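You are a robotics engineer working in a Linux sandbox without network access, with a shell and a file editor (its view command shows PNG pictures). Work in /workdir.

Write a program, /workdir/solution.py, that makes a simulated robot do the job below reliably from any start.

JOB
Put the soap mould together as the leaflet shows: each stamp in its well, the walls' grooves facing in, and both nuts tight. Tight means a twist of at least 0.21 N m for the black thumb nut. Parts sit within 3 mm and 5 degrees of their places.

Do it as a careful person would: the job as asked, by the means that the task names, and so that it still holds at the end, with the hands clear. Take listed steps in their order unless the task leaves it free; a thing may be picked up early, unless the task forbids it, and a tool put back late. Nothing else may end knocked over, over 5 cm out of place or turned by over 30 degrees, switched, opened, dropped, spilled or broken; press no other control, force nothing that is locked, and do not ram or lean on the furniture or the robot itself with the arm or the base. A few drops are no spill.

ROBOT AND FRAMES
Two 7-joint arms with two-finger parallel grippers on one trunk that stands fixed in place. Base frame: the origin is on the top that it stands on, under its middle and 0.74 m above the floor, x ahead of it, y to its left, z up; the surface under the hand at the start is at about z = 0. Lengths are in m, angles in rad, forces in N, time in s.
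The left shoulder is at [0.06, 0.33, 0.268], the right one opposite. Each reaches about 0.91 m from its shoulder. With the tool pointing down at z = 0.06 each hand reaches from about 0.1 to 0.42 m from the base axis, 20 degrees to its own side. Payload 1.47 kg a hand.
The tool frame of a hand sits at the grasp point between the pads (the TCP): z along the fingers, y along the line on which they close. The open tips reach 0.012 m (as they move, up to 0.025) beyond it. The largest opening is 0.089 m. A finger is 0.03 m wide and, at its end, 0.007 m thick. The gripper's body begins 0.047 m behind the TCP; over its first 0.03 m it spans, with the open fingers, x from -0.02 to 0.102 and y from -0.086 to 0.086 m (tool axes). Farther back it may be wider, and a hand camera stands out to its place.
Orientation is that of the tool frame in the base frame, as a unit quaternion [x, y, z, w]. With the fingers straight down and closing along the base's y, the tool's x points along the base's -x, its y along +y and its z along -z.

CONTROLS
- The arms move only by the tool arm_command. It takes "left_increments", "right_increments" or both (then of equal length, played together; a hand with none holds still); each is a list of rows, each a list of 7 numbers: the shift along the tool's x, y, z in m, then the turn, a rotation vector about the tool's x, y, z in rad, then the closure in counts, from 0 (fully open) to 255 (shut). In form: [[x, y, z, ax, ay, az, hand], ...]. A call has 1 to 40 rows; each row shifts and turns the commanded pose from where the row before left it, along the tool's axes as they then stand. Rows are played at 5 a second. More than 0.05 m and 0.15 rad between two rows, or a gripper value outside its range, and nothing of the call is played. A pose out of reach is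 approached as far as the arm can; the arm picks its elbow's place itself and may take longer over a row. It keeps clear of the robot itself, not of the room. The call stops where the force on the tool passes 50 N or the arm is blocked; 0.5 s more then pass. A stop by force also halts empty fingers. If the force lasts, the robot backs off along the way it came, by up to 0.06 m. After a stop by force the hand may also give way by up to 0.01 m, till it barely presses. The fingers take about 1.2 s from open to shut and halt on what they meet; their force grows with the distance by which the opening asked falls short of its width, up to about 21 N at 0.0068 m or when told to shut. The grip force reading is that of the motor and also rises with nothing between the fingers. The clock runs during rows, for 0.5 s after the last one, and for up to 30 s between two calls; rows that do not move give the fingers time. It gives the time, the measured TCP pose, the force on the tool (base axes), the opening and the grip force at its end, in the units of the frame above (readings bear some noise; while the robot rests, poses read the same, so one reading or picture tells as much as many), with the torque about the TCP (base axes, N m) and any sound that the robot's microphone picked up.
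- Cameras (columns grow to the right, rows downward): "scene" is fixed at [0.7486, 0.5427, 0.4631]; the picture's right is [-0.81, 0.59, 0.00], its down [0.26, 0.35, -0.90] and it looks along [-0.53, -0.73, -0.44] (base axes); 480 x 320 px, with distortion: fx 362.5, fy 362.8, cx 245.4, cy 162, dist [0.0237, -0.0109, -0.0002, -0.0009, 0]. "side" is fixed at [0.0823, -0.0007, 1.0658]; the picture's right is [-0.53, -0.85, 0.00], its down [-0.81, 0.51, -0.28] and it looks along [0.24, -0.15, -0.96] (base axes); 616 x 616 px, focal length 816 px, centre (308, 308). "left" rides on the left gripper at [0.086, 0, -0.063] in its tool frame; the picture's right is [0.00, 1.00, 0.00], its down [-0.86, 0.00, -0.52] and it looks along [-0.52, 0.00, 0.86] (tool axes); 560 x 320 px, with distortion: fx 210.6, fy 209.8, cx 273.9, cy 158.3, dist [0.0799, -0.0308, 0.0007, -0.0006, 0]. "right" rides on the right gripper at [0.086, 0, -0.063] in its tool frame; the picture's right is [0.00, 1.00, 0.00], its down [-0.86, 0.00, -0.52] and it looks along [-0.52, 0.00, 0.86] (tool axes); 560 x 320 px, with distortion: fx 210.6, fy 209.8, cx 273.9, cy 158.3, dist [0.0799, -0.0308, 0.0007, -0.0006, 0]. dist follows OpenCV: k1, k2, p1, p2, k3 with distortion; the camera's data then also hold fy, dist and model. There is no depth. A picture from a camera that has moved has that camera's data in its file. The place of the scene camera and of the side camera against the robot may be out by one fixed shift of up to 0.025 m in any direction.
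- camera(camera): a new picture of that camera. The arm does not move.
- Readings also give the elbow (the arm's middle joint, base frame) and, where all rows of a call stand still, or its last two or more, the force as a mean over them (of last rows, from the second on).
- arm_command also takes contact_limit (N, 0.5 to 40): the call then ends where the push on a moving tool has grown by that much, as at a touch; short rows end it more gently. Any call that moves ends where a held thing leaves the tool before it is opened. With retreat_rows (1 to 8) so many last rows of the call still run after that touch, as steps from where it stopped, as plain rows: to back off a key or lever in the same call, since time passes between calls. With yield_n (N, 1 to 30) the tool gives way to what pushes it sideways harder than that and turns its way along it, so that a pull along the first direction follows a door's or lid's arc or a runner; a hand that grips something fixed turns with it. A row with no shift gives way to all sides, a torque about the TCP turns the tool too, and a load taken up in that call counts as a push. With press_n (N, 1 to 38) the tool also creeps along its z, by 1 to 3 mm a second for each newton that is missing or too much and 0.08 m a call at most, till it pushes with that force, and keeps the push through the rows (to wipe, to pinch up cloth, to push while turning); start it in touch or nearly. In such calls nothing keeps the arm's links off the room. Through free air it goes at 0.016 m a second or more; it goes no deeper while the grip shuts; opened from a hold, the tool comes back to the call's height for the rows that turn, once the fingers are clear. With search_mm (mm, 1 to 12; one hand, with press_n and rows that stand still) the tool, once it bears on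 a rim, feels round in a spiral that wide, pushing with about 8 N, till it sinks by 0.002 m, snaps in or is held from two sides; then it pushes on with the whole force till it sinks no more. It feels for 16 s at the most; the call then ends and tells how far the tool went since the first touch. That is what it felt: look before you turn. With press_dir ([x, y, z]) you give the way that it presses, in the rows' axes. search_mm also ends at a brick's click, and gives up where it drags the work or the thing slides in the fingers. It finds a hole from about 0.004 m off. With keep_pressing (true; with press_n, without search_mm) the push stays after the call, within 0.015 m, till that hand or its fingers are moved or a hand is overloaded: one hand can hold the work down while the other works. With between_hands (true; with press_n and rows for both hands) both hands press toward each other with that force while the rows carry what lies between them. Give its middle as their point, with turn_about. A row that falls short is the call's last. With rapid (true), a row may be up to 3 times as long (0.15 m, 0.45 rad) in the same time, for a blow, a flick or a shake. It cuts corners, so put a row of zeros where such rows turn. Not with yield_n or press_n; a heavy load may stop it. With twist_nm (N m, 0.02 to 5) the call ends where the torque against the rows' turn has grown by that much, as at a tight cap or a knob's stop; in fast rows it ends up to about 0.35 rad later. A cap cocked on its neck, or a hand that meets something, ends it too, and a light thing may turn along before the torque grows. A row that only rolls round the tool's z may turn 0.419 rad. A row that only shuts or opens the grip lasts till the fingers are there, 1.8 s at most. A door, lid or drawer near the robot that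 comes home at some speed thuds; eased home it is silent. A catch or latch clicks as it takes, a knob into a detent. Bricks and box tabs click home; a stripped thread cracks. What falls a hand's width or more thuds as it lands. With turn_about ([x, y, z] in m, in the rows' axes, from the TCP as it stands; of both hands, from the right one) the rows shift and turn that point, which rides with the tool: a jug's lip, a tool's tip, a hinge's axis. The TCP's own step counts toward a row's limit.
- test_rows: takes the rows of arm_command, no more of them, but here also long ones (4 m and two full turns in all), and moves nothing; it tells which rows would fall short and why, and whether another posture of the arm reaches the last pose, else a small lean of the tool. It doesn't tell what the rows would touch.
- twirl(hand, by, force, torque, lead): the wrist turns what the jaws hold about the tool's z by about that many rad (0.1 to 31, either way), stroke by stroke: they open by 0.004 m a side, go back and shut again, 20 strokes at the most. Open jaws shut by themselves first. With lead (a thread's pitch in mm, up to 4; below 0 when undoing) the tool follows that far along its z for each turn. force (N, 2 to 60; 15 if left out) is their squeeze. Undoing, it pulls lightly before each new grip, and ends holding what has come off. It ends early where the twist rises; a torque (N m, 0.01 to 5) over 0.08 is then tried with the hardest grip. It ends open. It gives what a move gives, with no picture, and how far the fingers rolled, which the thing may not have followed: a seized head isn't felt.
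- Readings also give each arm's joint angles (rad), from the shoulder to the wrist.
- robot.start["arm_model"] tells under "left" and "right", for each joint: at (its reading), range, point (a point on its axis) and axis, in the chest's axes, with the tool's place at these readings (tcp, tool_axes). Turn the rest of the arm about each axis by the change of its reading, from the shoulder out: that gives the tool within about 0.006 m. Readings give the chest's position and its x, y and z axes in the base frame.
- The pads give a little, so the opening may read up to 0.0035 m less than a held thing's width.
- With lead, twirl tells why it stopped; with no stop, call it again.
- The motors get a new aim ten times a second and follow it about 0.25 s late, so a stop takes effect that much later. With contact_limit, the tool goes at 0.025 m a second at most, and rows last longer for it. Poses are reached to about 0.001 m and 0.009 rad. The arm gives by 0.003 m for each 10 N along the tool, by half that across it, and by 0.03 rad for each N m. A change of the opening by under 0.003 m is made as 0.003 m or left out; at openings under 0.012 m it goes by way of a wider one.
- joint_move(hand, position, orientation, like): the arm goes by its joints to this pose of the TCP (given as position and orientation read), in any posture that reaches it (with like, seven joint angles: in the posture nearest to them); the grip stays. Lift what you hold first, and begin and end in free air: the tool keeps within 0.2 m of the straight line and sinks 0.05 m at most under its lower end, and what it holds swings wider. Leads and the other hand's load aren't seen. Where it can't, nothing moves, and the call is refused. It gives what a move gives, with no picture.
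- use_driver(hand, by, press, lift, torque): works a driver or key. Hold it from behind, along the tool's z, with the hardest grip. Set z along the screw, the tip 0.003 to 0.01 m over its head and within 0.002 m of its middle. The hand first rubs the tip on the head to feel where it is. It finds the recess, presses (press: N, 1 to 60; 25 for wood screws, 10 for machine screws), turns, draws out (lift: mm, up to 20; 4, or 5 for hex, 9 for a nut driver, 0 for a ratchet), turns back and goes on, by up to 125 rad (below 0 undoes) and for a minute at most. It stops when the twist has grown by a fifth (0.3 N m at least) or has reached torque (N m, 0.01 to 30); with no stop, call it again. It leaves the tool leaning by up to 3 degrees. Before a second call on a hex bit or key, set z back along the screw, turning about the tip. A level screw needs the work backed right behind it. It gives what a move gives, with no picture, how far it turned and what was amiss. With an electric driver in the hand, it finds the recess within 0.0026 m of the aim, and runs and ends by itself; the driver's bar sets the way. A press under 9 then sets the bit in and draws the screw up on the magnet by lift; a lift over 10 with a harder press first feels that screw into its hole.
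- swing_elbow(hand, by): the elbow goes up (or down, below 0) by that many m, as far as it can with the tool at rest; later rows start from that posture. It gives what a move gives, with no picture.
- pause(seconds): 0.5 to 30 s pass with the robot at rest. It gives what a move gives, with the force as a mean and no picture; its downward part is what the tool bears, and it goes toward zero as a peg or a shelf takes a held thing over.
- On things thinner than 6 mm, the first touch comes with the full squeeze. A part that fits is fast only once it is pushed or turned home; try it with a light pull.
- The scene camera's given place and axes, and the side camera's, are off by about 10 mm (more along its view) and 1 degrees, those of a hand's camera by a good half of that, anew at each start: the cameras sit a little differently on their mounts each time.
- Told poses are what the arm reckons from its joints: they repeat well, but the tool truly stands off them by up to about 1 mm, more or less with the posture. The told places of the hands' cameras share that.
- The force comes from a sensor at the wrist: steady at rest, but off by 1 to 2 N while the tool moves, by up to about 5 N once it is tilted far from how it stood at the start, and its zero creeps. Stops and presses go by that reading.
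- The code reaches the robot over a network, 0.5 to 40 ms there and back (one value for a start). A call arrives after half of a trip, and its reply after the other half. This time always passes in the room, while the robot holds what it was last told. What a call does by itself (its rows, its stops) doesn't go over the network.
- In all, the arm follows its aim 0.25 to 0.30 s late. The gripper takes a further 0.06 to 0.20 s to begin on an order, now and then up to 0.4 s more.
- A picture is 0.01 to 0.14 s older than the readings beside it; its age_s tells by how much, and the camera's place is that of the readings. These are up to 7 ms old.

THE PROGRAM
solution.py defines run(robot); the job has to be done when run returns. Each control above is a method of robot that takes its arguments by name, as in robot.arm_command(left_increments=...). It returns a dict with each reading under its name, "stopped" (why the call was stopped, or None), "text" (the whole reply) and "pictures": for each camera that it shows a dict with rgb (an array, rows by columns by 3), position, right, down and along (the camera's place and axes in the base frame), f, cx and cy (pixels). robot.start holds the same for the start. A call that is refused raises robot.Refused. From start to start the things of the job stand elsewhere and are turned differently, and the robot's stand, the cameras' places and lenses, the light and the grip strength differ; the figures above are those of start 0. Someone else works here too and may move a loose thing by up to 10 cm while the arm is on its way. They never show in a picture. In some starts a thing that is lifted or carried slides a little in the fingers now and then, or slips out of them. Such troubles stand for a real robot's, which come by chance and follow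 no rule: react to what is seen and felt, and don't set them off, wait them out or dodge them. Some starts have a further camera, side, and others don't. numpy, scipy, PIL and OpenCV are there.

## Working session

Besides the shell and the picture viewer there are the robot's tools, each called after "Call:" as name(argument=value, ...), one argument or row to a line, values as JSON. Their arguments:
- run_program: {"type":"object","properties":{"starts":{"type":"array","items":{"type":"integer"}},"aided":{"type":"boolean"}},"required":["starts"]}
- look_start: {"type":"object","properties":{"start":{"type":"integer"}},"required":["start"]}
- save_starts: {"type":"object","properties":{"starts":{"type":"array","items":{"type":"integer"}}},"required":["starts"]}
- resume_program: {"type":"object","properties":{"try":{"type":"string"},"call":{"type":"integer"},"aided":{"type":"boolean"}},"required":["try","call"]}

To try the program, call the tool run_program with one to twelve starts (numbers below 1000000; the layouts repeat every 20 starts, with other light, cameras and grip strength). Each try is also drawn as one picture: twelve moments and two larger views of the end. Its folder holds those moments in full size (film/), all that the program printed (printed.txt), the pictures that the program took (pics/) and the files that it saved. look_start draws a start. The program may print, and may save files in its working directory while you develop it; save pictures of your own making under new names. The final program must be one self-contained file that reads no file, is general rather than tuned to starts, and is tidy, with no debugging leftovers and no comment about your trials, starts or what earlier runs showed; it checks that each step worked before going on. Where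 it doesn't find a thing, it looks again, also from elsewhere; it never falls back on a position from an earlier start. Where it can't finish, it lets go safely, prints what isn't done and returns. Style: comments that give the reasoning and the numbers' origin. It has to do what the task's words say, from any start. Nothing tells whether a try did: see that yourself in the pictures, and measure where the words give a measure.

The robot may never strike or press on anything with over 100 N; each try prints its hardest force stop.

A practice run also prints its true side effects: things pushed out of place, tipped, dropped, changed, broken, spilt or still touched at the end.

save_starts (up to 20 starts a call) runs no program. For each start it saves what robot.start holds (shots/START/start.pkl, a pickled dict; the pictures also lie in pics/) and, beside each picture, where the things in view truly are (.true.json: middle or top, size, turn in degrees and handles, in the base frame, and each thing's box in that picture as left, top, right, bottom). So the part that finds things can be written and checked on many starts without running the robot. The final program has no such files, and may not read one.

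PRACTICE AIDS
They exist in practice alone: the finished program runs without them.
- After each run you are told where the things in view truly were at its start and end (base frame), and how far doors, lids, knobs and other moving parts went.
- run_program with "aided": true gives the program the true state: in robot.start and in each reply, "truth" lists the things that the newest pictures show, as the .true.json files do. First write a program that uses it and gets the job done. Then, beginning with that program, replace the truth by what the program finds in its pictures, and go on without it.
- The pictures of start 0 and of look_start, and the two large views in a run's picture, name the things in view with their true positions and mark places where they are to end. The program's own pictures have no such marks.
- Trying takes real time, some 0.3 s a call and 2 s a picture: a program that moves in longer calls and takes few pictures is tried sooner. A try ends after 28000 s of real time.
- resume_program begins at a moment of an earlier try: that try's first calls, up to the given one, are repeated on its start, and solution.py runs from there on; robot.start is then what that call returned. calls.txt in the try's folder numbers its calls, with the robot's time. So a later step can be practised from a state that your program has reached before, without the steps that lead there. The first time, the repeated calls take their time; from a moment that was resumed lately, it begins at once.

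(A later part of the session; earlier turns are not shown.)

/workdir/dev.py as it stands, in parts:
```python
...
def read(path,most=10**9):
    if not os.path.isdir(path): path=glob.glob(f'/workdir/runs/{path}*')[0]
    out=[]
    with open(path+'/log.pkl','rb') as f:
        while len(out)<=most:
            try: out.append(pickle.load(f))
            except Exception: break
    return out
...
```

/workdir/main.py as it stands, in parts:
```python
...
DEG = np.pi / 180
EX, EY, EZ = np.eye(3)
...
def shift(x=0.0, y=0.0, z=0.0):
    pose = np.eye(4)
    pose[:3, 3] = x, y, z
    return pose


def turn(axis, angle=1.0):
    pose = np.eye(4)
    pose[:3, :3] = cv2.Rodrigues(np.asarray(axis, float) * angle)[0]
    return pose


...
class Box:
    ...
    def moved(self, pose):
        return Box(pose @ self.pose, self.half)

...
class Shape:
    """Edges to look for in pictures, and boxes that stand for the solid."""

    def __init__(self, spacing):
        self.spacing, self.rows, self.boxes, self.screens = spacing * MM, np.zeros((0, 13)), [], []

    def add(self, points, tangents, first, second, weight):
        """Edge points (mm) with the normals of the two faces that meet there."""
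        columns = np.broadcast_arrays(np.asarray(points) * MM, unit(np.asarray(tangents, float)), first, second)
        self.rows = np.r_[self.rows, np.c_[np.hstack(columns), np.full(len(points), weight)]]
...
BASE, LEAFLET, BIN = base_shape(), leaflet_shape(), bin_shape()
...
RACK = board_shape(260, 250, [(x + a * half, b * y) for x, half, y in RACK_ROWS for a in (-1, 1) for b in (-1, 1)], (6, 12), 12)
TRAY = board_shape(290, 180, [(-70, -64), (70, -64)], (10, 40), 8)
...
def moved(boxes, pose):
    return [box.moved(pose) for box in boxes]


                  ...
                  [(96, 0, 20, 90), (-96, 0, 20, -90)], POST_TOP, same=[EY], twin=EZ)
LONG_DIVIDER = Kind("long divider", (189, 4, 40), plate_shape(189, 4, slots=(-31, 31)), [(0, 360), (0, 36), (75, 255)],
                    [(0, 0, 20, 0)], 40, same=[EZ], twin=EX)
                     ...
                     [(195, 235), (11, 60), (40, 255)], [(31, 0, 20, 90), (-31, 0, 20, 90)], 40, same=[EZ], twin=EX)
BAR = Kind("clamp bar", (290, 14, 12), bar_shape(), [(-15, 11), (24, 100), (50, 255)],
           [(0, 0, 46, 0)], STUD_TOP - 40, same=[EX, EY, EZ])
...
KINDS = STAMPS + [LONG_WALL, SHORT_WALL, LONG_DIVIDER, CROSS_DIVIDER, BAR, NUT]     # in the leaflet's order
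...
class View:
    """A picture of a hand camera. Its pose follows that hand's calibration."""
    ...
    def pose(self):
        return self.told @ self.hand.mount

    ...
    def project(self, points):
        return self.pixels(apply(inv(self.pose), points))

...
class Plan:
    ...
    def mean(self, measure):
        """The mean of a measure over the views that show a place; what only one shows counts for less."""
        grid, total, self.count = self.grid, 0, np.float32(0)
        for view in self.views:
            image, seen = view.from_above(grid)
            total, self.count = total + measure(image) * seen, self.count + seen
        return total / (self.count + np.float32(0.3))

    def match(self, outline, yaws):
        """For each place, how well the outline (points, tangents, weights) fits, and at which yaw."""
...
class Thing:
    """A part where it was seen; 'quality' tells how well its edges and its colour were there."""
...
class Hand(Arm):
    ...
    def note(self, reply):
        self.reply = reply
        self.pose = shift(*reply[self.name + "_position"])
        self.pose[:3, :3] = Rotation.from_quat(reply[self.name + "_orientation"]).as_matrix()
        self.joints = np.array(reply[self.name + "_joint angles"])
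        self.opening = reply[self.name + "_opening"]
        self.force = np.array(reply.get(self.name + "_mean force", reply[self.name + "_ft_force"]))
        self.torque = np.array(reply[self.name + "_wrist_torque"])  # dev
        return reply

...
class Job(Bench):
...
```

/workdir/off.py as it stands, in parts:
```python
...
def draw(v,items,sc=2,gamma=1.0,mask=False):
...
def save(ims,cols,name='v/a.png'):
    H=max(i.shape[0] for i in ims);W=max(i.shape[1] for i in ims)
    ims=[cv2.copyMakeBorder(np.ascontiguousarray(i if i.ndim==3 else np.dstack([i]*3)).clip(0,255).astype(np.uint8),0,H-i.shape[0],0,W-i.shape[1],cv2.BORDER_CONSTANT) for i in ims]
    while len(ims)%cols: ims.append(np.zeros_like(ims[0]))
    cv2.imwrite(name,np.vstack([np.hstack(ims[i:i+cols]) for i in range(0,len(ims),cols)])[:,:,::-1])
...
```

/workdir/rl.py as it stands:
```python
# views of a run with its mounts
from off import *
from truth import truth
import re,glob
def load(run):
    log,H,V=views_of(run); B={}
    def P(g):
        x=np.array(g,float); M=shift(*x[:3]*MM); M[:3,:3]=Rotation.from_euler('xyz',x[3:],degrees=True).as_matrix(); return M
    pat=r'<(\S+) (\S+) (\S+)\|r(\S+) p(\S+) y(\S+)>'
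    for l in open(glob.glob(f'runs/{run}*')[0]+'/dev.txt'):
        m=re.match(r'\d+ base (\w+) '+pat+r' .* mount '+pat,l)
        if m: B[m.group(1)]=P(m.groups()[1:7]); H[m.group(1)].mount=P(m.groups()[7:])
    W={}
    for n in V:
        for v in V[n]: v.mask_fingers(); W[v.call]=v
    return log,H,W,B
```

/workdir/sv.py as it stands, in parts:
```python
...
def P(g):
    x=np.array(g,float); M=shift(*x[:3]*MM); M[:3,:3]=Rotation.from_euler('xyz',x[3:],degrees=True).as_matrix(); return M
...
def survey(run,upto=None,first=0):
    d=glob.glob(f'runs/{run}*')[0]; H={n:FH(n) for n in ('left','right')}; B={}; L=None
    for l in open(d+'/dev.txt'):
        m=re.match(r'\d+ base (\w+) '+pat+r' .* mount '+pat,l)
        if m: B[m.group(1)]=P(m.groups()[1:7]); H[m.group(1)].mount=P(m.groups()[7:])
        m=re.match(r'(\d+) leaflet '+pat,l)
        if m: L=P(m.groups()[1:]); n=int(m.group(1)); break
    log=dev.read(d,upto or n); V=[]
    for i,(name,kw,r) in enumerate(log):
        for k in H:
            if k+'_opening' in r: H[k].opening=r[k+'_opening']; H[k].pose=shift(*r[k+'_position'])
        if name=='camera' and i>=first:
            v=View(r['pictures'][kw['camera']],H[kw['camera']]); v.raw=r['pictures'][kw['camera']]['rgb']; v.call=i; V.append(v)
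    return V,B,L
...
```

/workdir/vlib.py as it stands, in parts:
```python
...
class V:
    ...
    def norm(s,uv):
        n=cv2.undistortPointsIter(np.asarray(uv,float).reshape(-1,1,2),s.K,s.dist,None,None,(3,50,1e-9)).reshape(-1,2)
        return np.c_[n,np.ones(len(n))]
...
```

```bash
cd /workdir && export OMP_NUM_THREADS=1 OPENBLAS_NUM_THREADS=1 && cat > lr.py <<'EOF'
# light loader: run -> Job with mounts/bases/fixtures, lazily made views, truth by call
from sv import *
import main,pickle,sys,time
dev.quiet=True
class Run:
    def __init__(s,run,upto=10**9,fixtures=False):
        s.d=glob.glob(f'/workdir/runs/{run}*')[0]; s.log=dev.read(s.d,upto); s.lines=open(s.d+'/dev.txt').read().splitlines()
        class R:
            start=s.log[0][2]
        s.J=J=Job(R()); s.H={h.name:h for h in J.hands}; s.cams={}; st={}
        for l in s.lines:
            m=re.match(r'\d+ base (\w+) '+pat+r' .* mount '+pat,l)
            if m:
                b=P(m.groups()[1:7]); s.H[m.group(1)].mount=P(m.groups()[7:]); J.bases[s.H[m.group(1)]]=b
            m=re.match(r'(\d+) leaflet '+pat,l)
            if m: J.leaflet=moved(LEAFLET.boxes,P(m.groups()[1:])); s.first=int(m.group(1))
        for i,(name,kw,r) in enumerate(s.log):
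            for k in s.H:
                if k+'_opening' in r: st[k]=r[k+'_opening'],shift(*r[k+'_position'])
            if name=='camera': s.cams[i]=(kw['camera'],*st[kw['camera']])
        F=[P(m.groups()) for l in s.lines for m in [re.search(r'fixture .*'+pat,l)] if m][:3]
        if F: J.boards=moved(RACK.boxes,F[0])+moved(TRAY.boxes,F[1]); J.bin=moved(BIN.boxes,F[2])
    def view(s,i):
        n,o,p=s.cams[i]; h=s.H[n]; h.opening=o; h.pose=p; v=View(s.log[i][2]['pictures'][n],h); v.raw=s.log[i][2]['pictures'][n]['rgb']; v.call=i; return v
    def views(s,n,k): return [s.view(i) for i in sorted(i for i in s.cams if i<=n)[-k:]]
    def truth(s,n,name):
        for i in range(n,-1,-1):
            t=[t for t in s.log[i][2].get('truth',[]) if name in t['name']]
            if t: return i,[(np.round(np.array(x['centre'])*1000).tolist(),x['yaw'],x.get('tilt')) for x in t]
    def state(s,n):
        """seated and loose things as the program had them (roughly) at call n"""
        K={k.name:k for k in KINDS}; J=s.J; J.seated=[]; J.loose=[]; b=J.bases[J.hands[0]]; T={}
        for i in range(n+1):
            tr=s.log[i][2].get('truth',[])
            for name in {t['name'] for t in tr}:
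                now=[t for t in tr if t['name']==name]
                old=[t for t in T.get(name,[]) if all(np.linalg.norm(np.subtract(t['centre'],u['centre']))>0.02 for u in now)]
                T[name]=(now+old)[:1 if name in('long divider','clamp bar') else 2]
        s.T=T
        for name,ts in T.items():
            k=NUT if 'nut' in name else K.get(name)
            for t in ts if k else ():
                q=[q for q in k.seats if np.linalg.norm((b@q)[:3,3]-t['centre'])<0.003]
                if q: J.seated.append(Thing(k,q[0]))
                elif not t.get('tilt'): J.loose.append(Thing(k,shift(*t['centre'])@turn(EZ,t['yaw']*DEG)))
        return J
def crop(v,point,size,items=(),px=300,gamma=0.7):
    u=v.project(np.array(point)[None])[0]; r=int(210*size/2/np.linalg.norm(v.pose[:3,3]-point))+2; sc=max(2,min(6,int(np.ceil(px/2/r))))
    im=draw(v,items,sc=sc,gamma=gamma); im=cv2.copyMakeBorder(im,sc*r,sc*r,sc*r,sc*r,cv2.BORDER_CONSTANT); x,y=((u.clip(0,[559,319])+r)*sc).astype(int)
    im=cv2.resize(im[y-sc*r:y+sc*r,x-sc*r:x+sc*r],(px,px),interpolation=cv2.INTER_AREA); cv2.putText(im,str(v.call),(3,12),0,0.4,(255,255,255),1); return im
EOF
python - <<'EOF'
from lr import *
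R=Run('021_start121',630); out=[]
p=np.array([0.338,-0.167,0.042])
for n,k in ((272,7),(347,7),(628,7)):
    for v in R.views(n,k):
        out.append(crop(v,p,0.05,px=200,gamma=1))
        u=v.project(p[None])[0].astype(int); print(v.call,v.raw[u[1]-3:u[1]+4,u[0]-3:u[0]+4].reshape(-1,3).mean(0).round(),end='; ')
    print()
save(out,7)
EOF
```

```text
252 [176. 114.  75.]; 257 [212. 147. 109.]; 260 [168. 102.  64.]; 263 [184. 125.  92.]; 266 [90. 46. 23.]; 269 [180. 111.  69.]; 272 [71. 38. 21.]; 
327 [202. 131.  87.]; 332 [222. 154. 114.]; 335 [156.  94.  59.]; 338 [173. 117.  86.]; 341 [83. 42. 21.]; 344 [152.  92.  57.]; 347 [71. 38. 21.]; 
608 [219. 170.  76.]; 613 [134.  85.  17.]; 616 [145.  93.  20.]; 619 [155.  99.  20.]; 622 [226. 175.  74.]; 625 [250. 199.  87.]; 628 [233. 176.  52.]; 
```

View /workdir/v/a.png

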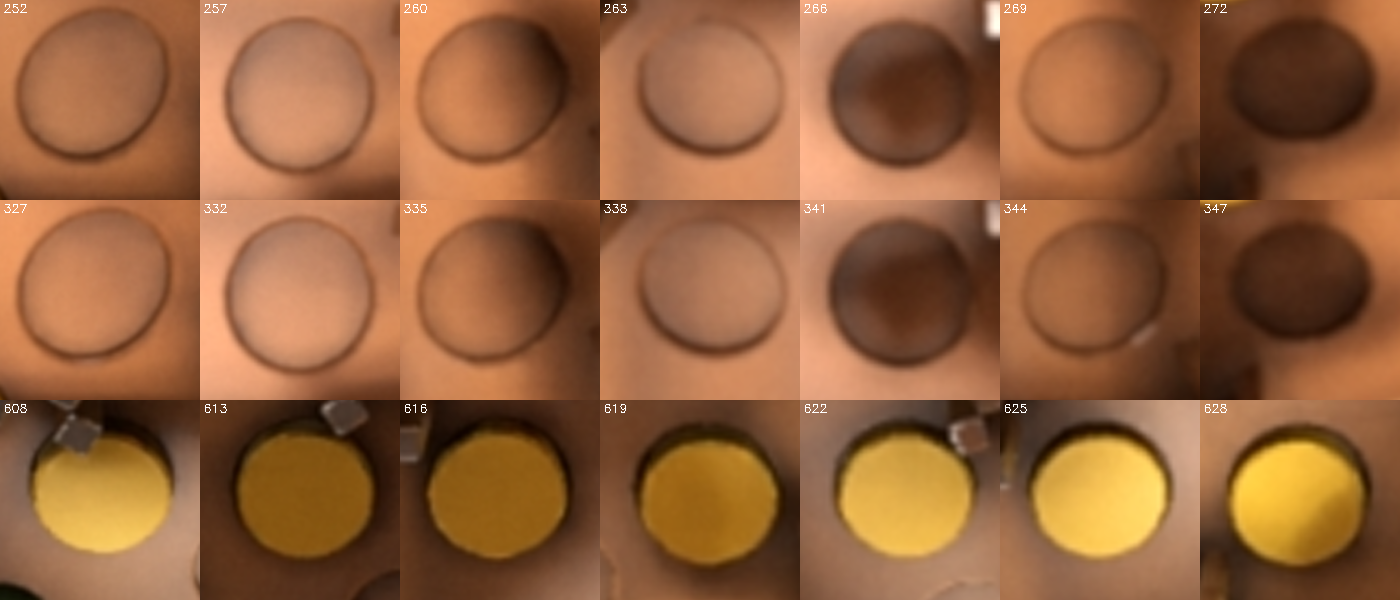

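```bash
cd /workdir && cat build.sh && wc -l src/* && ls
```

```text
cd /workdir; cat src/*.py > main.py; grep -v '# dev$' main.py > final.py
    73 src/10_head.py
   198 src/15_shapes.py
   127 src/16_parts.py
   211 src/20_view.py
   306 src/30_find.py
   294 src/50_hand.py
   167 src/55_grips.py
   679 src/60_job.py
  2055 total
__pycache__
a.txt
an.py
b.txt
ba0.py
ba1.py
build.sh
cal0_left.npy
col.pkl
col.py
col2.py
dev.py
ds.py
ed.py
exp1.py
final.py
geo.py
geo0.pkl
he.py
inject.txt
lg.py
lib0.py
lr.py
m2.py
main.py
mock.py
mont.py
mot.py
mot2.py
mount0.pkl
off.py
orth0.py
orth1.py
pics
prof.py
replay.txt
rl.py
runs
sh.py
shots
solution.py
src
src_019
src_020
src_021
st.py
start0
survey_exp.py
sv.py
syn.py
t1.py
t10.py
t11.py
t12.py
t13.py
t14.py
t15.py
t16.py
t17.py
t18.py
t19.py
t2.py
t20.py
t21.py
t3.py
t4.py
t5.py
t6.py
t7.py
t8.py
t9.py
tri.py
truth.py
v
vlib.py
```

```bash
cd /workdir && cat src/10_head.py src/15_shapes.py src/16_parts.py
```

```text
"""Puts the soap mould together in the leaflet's order."""
import itertools
from functools import cache

import cv2
import numpy as np
from scipy import fft
from scipy.spatial.transform import Rotation
import sys; sys.path.insert(0, '/workdir'); from dev import dev, recorder  # dev

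MM = 0.001
DEG = np.pi / 180
EX, EY, EZ = np.eye(3)


# --------------------------------------------------------------------------------------
# Poses are 4 x 4 matrices; lengths are in m.
# --------------------------------------------------------------------------------------

def shift(x=0.0, y=0.0, z=0.0):
    pose = np.eye(4)
    pose[:3, 3] = x, y, z
    return pose


def turn(axis, angle=1.0):
    pose = np.eye(4)
    pose[:3, :3] = cv2.Rodrigues(np.asarray(axis, float) * angle)[0]
    return pose


def step(six):
    """The pose that a shift and a rotation vector describe, as in a row of arm_command."""
    return shift(*six[:3]) @ turn(six[3:6])


def six_of(pose):
    return np.r_[pose[:3, 3], Rotation.from_matrix(pose[:3, :3]).as_rotvec()]


def inv(pose):
    return np.linalg.inv(pose)


def apply(pose, points):
    return np.asarray(points, float) @ pose[:3, :3].T + pose[:3, 3]


def unit(vectors):
    return vectors / np.maximum(np.linalg.norm(vectors, axis=-1, keepdims=True), 1e-12)


def yaw_of(pose):
    return np.arctan2(pose[1, 0], pose[0, 0])


def wrap(angle):
    return (angle + np.pi) % (2 * np.pi) - np.pi


def distance(first, second, lever=0.05):
    """How far two poses are apart, with their turn counted at the end of a lever."""
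    return np.linalg.norm(six_of(inv(first) @ second) * np.repeat([1, lever], 3))


def turned_about(pose, point, yaw):
    return shift(*point) @ turn(EZ, yaw) @ shift(*-point) @ pose


def pointing_down(position, yaw):
    """A tool pose with the fingers down and the camera's side (the tool's x) towards yaw."""
    return shift(*position) @ turn(EZ, yaw) @ turn(EX, np.pi)


# --------------------------------------------------------------------------------------
# Shapes
# --------------------------------------------------------------------------------------

class Box:
    def __init__(self, pose, half):
        self.pose, self.half = pose, np.asarray(half, float)

    @staticmethod
    def between(x, y, z):
        """A box from its ranges in mm."""
        ends = np.array([x, y, z], float) * MM
        return Box(shift(*ends.mean(1)), abs(ends[:, 1] - ends[:, 0]) / 2)

    def moved(self, pose):
        return Box(pose @ self.pose, self.half)

    def grown(self, margin):
        return Box(self.pose, self.half + margin)

    @property
    def top(self):
        return self.pose[2, 3] + abs(self.pose[2, :3]) @ self.half

    def corners(self):
        return apply(self.pose, (np.array(list(np.ndindex(2, 2, 2))) * 2 - 1) * self.half)

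    def hides(self, points, eye):
        to_box = inv(self.pose)
        start = apply(to_box, points)
        ray = apply(to_box, eye) - start + 1e-9
        first, second = (-self.half - start) / ray, (self.half - start) / ray
        enter, leave = np.minimum(first, second).max(1), np.maximum(first, second).min(1)
        return (leave > np.maximum(enter, 0)) & (enter < 1)


def clearance(boxes, others):
    """The least gap between two sets of boxes along their separating axes; below 0 they overlap."""
    if not len(boxes) or not len(others):
        return np.inf
    poses, halves = (np.array([getattr(box, name) for box in (*boxes, *others)]) for name in ("pose", "half"))
    first, second = np.indices((len(boxes), len(others))).reshape(2, -1) + [[0], [len(boxes)]]
    apart = poses[second, :3, 3] - poses[first, :3, 3]
    radii = np.linalg.norm(halves, axis=1)
    rough = np.linalg.norm(apart, axis=1) - radii[first] - radii[second]
    near = rough < 0.03
    if not near.any():
        return rough.min()
    first, second, apart = first[near], second[near], apart[near]
    a, b = poses[first, :3, :3].swapaxes(1, 2), poses[second, :3, :3].swapaxes(1, 2)
    axes = unit(np.concatenate([a, b, np.cross(a[:, :, None], b[:, None] + 1e-6).reshape(-1, 9, 3) + 1e-9], 1))
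    extent = sum((abs(axes @ own.swapaxes(1, 2)) * halves[index, None]).sum(2) for own, index in ((a, first), (b, second)))
    return (abs(np.einsum("nij,nj->ni", axes, apart)) - extent).max(1).min()


class Shape:
    """Edges to look for in pictures, and boxes that stand for the solid."""

    def __init__(self, spacing):
        self.spacing, self.rows, self.boxes, self.screens = spacing * MM, np.zeros((0, 13)), [], []

    def add(self, points, tangents, first, second, weight):
        """Edge points (mm) with the normals of the two faces that meet there."""
        columns = np.broadcast_arrays(np.asarray(points) * MM, unit(np.asarray(tangents, float)), first, second)
        self.rows = np.r_[self.rows, np.c_[np.hstack(columns), np.full(len(points), weight)]]

    def line(self, a, b, first=EZ, second=EZ, weight=1.0):
        a, b = np.array(a, float), np.array(b, float)
        count = max(1, int(np.linalg.norm(b - a) * MM / self.spacing))
        self.add(a + (b - a) * ((np.arange(count) + 0.5) / count)[:, None], b - a, first, second, weight)

    def polygon(self, corners, z, weight=1.0):
        for a, b in zip(corners, corners[1:] + corners[:1]):
            self.line([*a, z], [*b, z], weight=weight)

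    def rectangle(self, x, y, z, length, width):
        self.polygon([(x + a * length / 2, y + b * width / 2) for a, b in ((-1, -1), (1, -1), (1, 1), (-1, 1))], z)

    def circle(self, centre, radius, face=EZ, outer=False, weight=1.0, arc=(0, 360)):
        count = int(radius * MM * (arc[1] - arc[0]) * DEG / self.spacing)
        angles = (arc[0] + (arc[1] - arc[0]) * (np.arange(count) + 0.5) / count) * DEG
        out = np.c_[np.cos(angles), np.sin(angles), np.zeros(count)]
        self.add(np.array(centre) + radius * out, np.cross(EZ, out), face, out if outer else face, weight)

    def visible_edges(self, eye):
        points, tangents, first, second, weights = np.split(self.rows, [3, 6, 9, 12], axis=1)
        sight = unit(eye - points)
        keep = np.maximum((sight * first).sum(1), (sight * second).sum(1)) > 0.05
        for box in self.screens:
            keep[keep] = ~box.hides(points[keep] + 1.5 * MM * sight[keep], eye)
        return points[keep], tangents[keep], weights[keep, 0]

    def outline(self, pose):
        """The edges that a pose puts into the x-y plane."""
        points, tangents = apply(pose, self.rows[:, :3]), self.rows[:, 3:6] @ pose[:3, :3].T
        keep = (abs(points[:, 2]) < 0.1 * MM) & (abs(tangents[:, 2]) < 0.1)
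        return points[keep], tangents[keep], self.rows[keep, 12]


# All sizes are in mm, measured in close-up pictures. The base's frame lies in the middle of its
# top face, with x along it.
BASE_TOP, FELT, BIN_TOP = 33 * MM, 8 * MM, 70 * MM
WELL_X, WELL_Y, WELL_DEPTH = 62, 27, 5
POST_TOP, STUD_X, COLLAR_TOP, STUD_TOP = 38, 132, 40.5, 60


def base_shape():
    shape = Shape(3)
    shape.rectangle(0, 0, 0, 296, 152)
    for a in (-1, 1):
        for x in (-WELL_X, 0, WELL_X):
            # A well's rim blurs into the edge of its floor, so it counts for little.
            shape.circle([x, a * WELL_Y, 0], 19, weight=0.3)
        shape.circle([a * STUD_X, 0, COLLAR_TOP], 9, weight=1.5)
        shape.screens += [Box.between([a * 123, a * 141], [-9, 9], [0, COLLAR_TOP - 1]),
                          Box.between([a * 128, a * 136], [-4, 4], [0, STUD_TOP])]
        for b in (-1, 1):
            peg = [(83.1, 44.1), (90.1, 44.1), (90.1, 51.1), (83.1, 51.1)]
            angle = [(90.6, 51.6), (101.6, 51.6), (101.6, 41.2), (105.6, 41.2),
                     (105.6, 66.6), (80.2, 66.6), (80.2, 62.6), (90.6, 62.6)]
            for corners in (peg, angle):
                shape.polygon([(a * x, b * y) for x, y in corners], POST_TOP)
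            shape.screens.append(Box.between([a * 79.5, a * 106], [b * 40.5, b * 67], [0, POST_TOP - 0.5]))
    # The slab comes twice: up to the wells' floors, and up to its top.
    shape.boxes = shape.screens + [Box.between([-148, 148], [-76, 76], [-BASE_TOP / MM, top]) for top in (-WELL_DEPTH, 0)]
    return shape


def leaflet_shape():
    """An A3 sheet with x up its slope, and the stand behind it."""
    shape = Shape(6)
    shape.rectangle(0, 0, 0, 296, 418)
    shape.boxes = [Box.between([-150, 150], [-212, 212], [-150, 0])]
    return shape


def board_shape(length, width, pegs, peg_size, peg_top):
    """The rack or the tray, about the middle of its felt, with the pegs that parts stand between or lie on."""
    shape = Shape(3)
    shape.rectangle(0, 0, 0, length, width)
    shape.boxes = [Box.between([-length / 2 - 4, length / 2 + 4], [-width / 2 - 4, width / 2 + 4], [-FELT / MM, 0])]
    for x, y in pegs:
        shape.rectangle(x, y, peg_top, *peg_size)
        shape.boxes.append(Box(shift(x * MM, y * MM), np.r_[np.divide(peg_size, 2), peg_top] * MM))
    return shape


def bin_shape():
    """The bin of cloths, about the middle of its rim. Their folds pass for stamps and nuts."""
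    shape = Shape(3)
    shape.rectangle(0, 0, 0, 198, 138)
    shape.rectangle(0, 0, 0, 190, 130)
    shape.boxes = [Box.between([-101, 101], [-71, 71], [-BIN_TOP / MM, 5])]
    return shape


BASE, LEAFLET, BIN = base_shape(), leaflet_shape(), bin_shape()
RACK_ROWS = ((98, 6, 105), (98, 6, 29), (46, 9, 99), (46, 9, 29), (-6, 6, 71), (-58, 9, 67), (-110, 9, 67))
RACK = board_shape(260, 250, [(x + a * half, b * y) for x, half, y in RACK_ROWS for a in (-1, 1) for b in (-1, 1)], (6, 12), 12)
TRAY = board_shape(290, 180, [(-70, -64), (70, -64)], (10, 40), 8)
LEAFLET_SLOPE = turn(EY, -60 * DEG)


def tip_reach(opening):
    """How far the tips reach beyond the TCP; they swing back as the jaws open (felt on the table)."""
    return np.interp(opening, [0.010, 0.037, 0.054, 0.072, 0.089], [0.025, 0.0242, 0.022, 0.018, 0.012])


@cache
def finger_boxes(opening):
    half, tip = max(opening, 0) / 2 / MM, tip_reach(opening) / MM
    boxes = []
    for side in (-1, 1):
        boxes += [Box.between([-15.5, 15.5], [side * half, side * (half + 7)], [tip - 16, tip]),
                  Box.between([-8, 8], [side * half, side * (half + 14)], [tip - 45, tip - 7.5]),     # a rib on its back
                  Box.between([-15.5, 15.5], [side * half, side * (half + 12)], [tip - 45, tip - 16]),
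                  Box.between([-15.5, 15.5], [side * half, side * (half + 20)], [tip - 62, tip - 45]),
                  Box.between([-15.5, 15.5], [side * (half + 5), side * (half + 42)], [tip - 85, tip - 58])]
    return boxes


CAMERA_BOX = Box.between([15, 103], [-15, 15], [-80, -47])
BODY_BOXES = [Box.between([-38, 38], [-50, 50], [-150, -60]), Box.between([-45, 45], [-45, 45], [-290, -150])]


def gripper_boxes(opening):
    """The fingers, the camera on its arm, the gripper's body and the wrist, in the tool's frame."""
    return finger_boxes(opening) + [CAMERA_BOX] + BODY_BOXES


def moved(boxes, pose):
    return [box.moved(pose) for box in boxes]


def lowest(boxes):
    return min(2 * box.pose[2, 3] - box.top for box in boxes)


CUT = 2.6       # half the width of a groove or slot


def plate_shape(length, thickness, grooves=(), slots=(), slot_side=1):
    """A wall or divider, 40 high, about its middle. Grooves are on +y; slots reach half way."""
    a, b, shape = length / 2, thickness / 2, Shape(1.5)
    for up in (-1, 1):
        z, face = 20 * up, up * EZ
        through = list(slots) if up == slot_side else []
        for side in (-1, 1):
            cuts = through + list(grooves if side > 0 else [])
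            ends = [-a] + [x + s * CUT for x in cuts for s in (-1, 1)] + [a]
            for begin, end in zip(ends[::2], ends[1::2]):
                shape.line([begin, side * b, z], [end, side * b, z], face, side * EY, 0.4)
            shape.line([side * a, -b, z], [side * a, b, z], face, side * EX, 1.5)
            shape.line([up * a, side * b, -20], [up * a, side * b, 20], up * EX, side * EY, 0.6)
            for x in grooves:
                shape.line([x + side * CUT, b - 4, z], [x + side * CUT, b, z], face, face, 1.5)
            for x in through:
                shape.line([x + side * CUT, -b, z], [x + side * CUT, b, z], face, face, 1.5)
            for x in slots:
                shape.line([x + up * CUT, side * b, 0], [x + up * CUT, side * b, 20 * slot_side],
                           side * EY, side * EY, 0.6)
        for x in grooves:
            shape.line([x - CUT, b - 4, z], [x + CUT, b - 4, z], face, face)
            shape.line([x + up * CUT, b, -20], [x + up * CUT, b, 20], EY, EY, 0.6)
    shape.boxes = [Box.between([-a, a], [-b, b], [-20, 20])]
    return shape


def disc_shape(radius, low, high):
    shape = Shape(1.5)
    shape.circle([0, 0, low], radius, -EZ, outer=True)
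    shape.circle([0, 0, high], radius, EZ, outer=True)
    # Three boxes turned against each other stand for the round.
    box = Box.between([-0.93 * radius, 0.93 * radius], [-radius / 2, radius / 2], [low, high])
    shape.boxes = [box.moved(turn(EZ, angle * DEG)) for angle in (0, 60, 120)]
    return shape


HUB_RADIUS, HUB_HEIGHT = 9, 5


def nut_shape():
    """A fluted wheel with a hub under it. In the hand's shadow, the hole is all that stands out."""
    shape = disc_shape(14.5, HUB_HEIGHT - 8.5, 8.5)
    shape.screens = [box.grown(-MM) for box in shape.boxes]
    shape.circle([0, 0, -8.5], HUB_RADIUS, -EZ, outer=True)
    for up in (-1, 1):
        shape.circle([0, 0, up * 8.5], 3.8, up * EZ, weight=2.5)
    shape.boxes.append(Box.between([-8, 8], [-8, 8], [-8.5, 0]))
    return shape


def bar_shape():
    shape = Shape(2)
    for up in (-1, 1):
        for side in (-1, 1):
            shape.line([-121, side * 7, 6 * up], [121, side * 7, 6 * up], up * EZ, side * EY, 0.5)
            shape.circle([side * STUD_X, 0, 6 * up], 13, up * EZ, outer=True,
                         arc=(-145, 145) if side > 0 else (35, 325))
            shape.circle([side * STUD_X, 0, 6 * up], 4.6, up * EZ, weight=1.5)
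    shape.boxes = [Box.between([-121, 121], [-7, 7], [-6, 6]),
                   Box.between([-145, -119], [-12, 12], [-6, 6]), Box.between([119, 145], [-12, 12], [-6, 6])]
    return shape


class Kind:
    """A sort of part, with its frame in its middle.

    'colour' has the ranges of hue (degrees), saturation (%) and value that it shows in light and
    shade. A half turn about an axis in 'same' changes nothing, one about 'twin' only its grooves,
    slots or hub. Its 'seats' are x, y, z and yaw on the base; it meets its guides 'entry' above them.
    """

    def __init__(self, name, size, shape, colour, seats, entry, same=(), twin=None):
        self.name, self.shape, self.colour, self.entry = name, shape, np.array(colour, float), entry * MM
        self.size = self.length, self.width, self.height = np.array(size) * MM
        self.seats = [shift(x * MM, y * MM, z * MM) @ turn(EZ, yaw * DEG) for x, y, z, yaw in seats]
        self.round = self.length == self.width
        self.twins = [np.eye(4)] + ([] if twin is None else [turn(twin, np.pi)])
        self.alike = [np.eye(4)] + [turn(axis, np.pi) for axis in same]
        if self.round:
            self.alike = [turn(EZ, yaw * DEG) for yaw in range(0, 360, 15)]
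        # Points just inside the solid, where its colour is to be seen.
        t = np.linspace(-1, 1, 12, endpoint=False)
        x, y = (0.3 * np.cos(np.pi * t), 0.3 * np.sin(np.pi * t)) if self.round else (0.4 * t, 0 * t)
        self.core = np.array([(a * self.length, b * self.width, side * (self.height / 2 - 1.5 * MM))
                              for a, b in zip(x, y) for side in (-1, 1)])

    def coloured(self, rgb):
        hue, saturation, value = np.moveaxis(cv2.cvtColor(np.float32(rgb), cv2.COLOR_RGB2HSV), -1, 0)
        # In the dark, grain and a colour cast make anything look saturated, so there it counts for less.
        saturation = 100 * saturation * value / (value + 30)
        low, high = self.colour.T
        return (((hue - low[0]) % 360 <= high[0] - low[0]) & (low[1] <= saturation)
                & (saturation <= high[1]) & (low[2] <= value) & (value <= high[2]))

    def below_middle(self, pose):
        """How far the part reaches under its middle."""
        return -(self.shape.rows[:, :3] @ pose[2, :3]).min()


def stamp_kind(name, colour, x):
    seats = [(x, side * WELL_Y, 14.5 / 2 - WELL_DEPTH, 0) for side in (-1, 1)]
    return Kind(name + " stamp", (36, 36, 14.5), disc_shape(17.75, -7.25, 7.25), colour, seats, WELL_DEPTH)


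# The leaflet has the lavender stamps on the left, the pine in the middle and the honey on the right.
STAMPS = [stamp_kind("lavender", [(245, 345), (13, 50), (30, 255)], -WELL_X),
          stamp_kind("pine", [(70, 160), (19, 55), (20, 190)], 0),
          stamp_kind("honey", [(31, 58), (45, 100), (55, 255)], WELL_X)]
WOOD = [(18, 50), (14, 58), (55, 255)]
LONG_WALL = Kind("long wall", (180, 10, 40), plate_shape(180, 10, grooves=(-31, 31)), WOOD,
                 [(0, -57, 20, 0), (0, 57, 20, 180)], POST_TOP, same=[EY], twin=EZ)
SHORT_WALL = Kind("short wall", (102, 10, 40), plate_shape(102, 10, grooves=(0,)), WOOD,
                  [(96, 0, 20, 90), (-96, 0, 20, -90)], POST_TOP, same=[EY], twin=EZ)
LONG_DIVIDER = Kind("long divider", (189, 4, 40), plate_shape(189, 4, slots=(-31, 31)), [(0, 360), (0, 36), (75, 255)],
                    [(0, 0, 20, 0)], 40, same=[EZ], twin=EX)
CROSS_DIVIDER = Kind("cross divider", (111, 4, 40), plate_shape(111, 4, slots=(0,), slot_side=-1),
                     [(195, 235), (11, 60), (40, 255)], [(31, 0, 20, 90), (-31, 0, 20, 90)], 40, same=[EZ], twin=EX)
BAR = Kind("clamp bar", (290, 14, 12), bar_shape(), [(-15, 11), (24, 100), (50, 255)],
           [(0, 0, 46, 0)], STUD_TOP - 40, same=[EX, EY, EZ])
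NUT = Kind("thumb nut", (30, 30, 17), nut_shape(), [(0, 360), (0, 30), (0, 130)],
           [(side * STUD_X, 0, 52 + 17 / 2, 0) for side in (-1, 1)], STUD_TOP - 52, twin=EX)
KINDS = STAMPS + [LONG_WALL, SHORT_WALL, LONG_DIVIDER, CROSS_DIVIDER, BAR, NUT]     # in the leaflet's order
```

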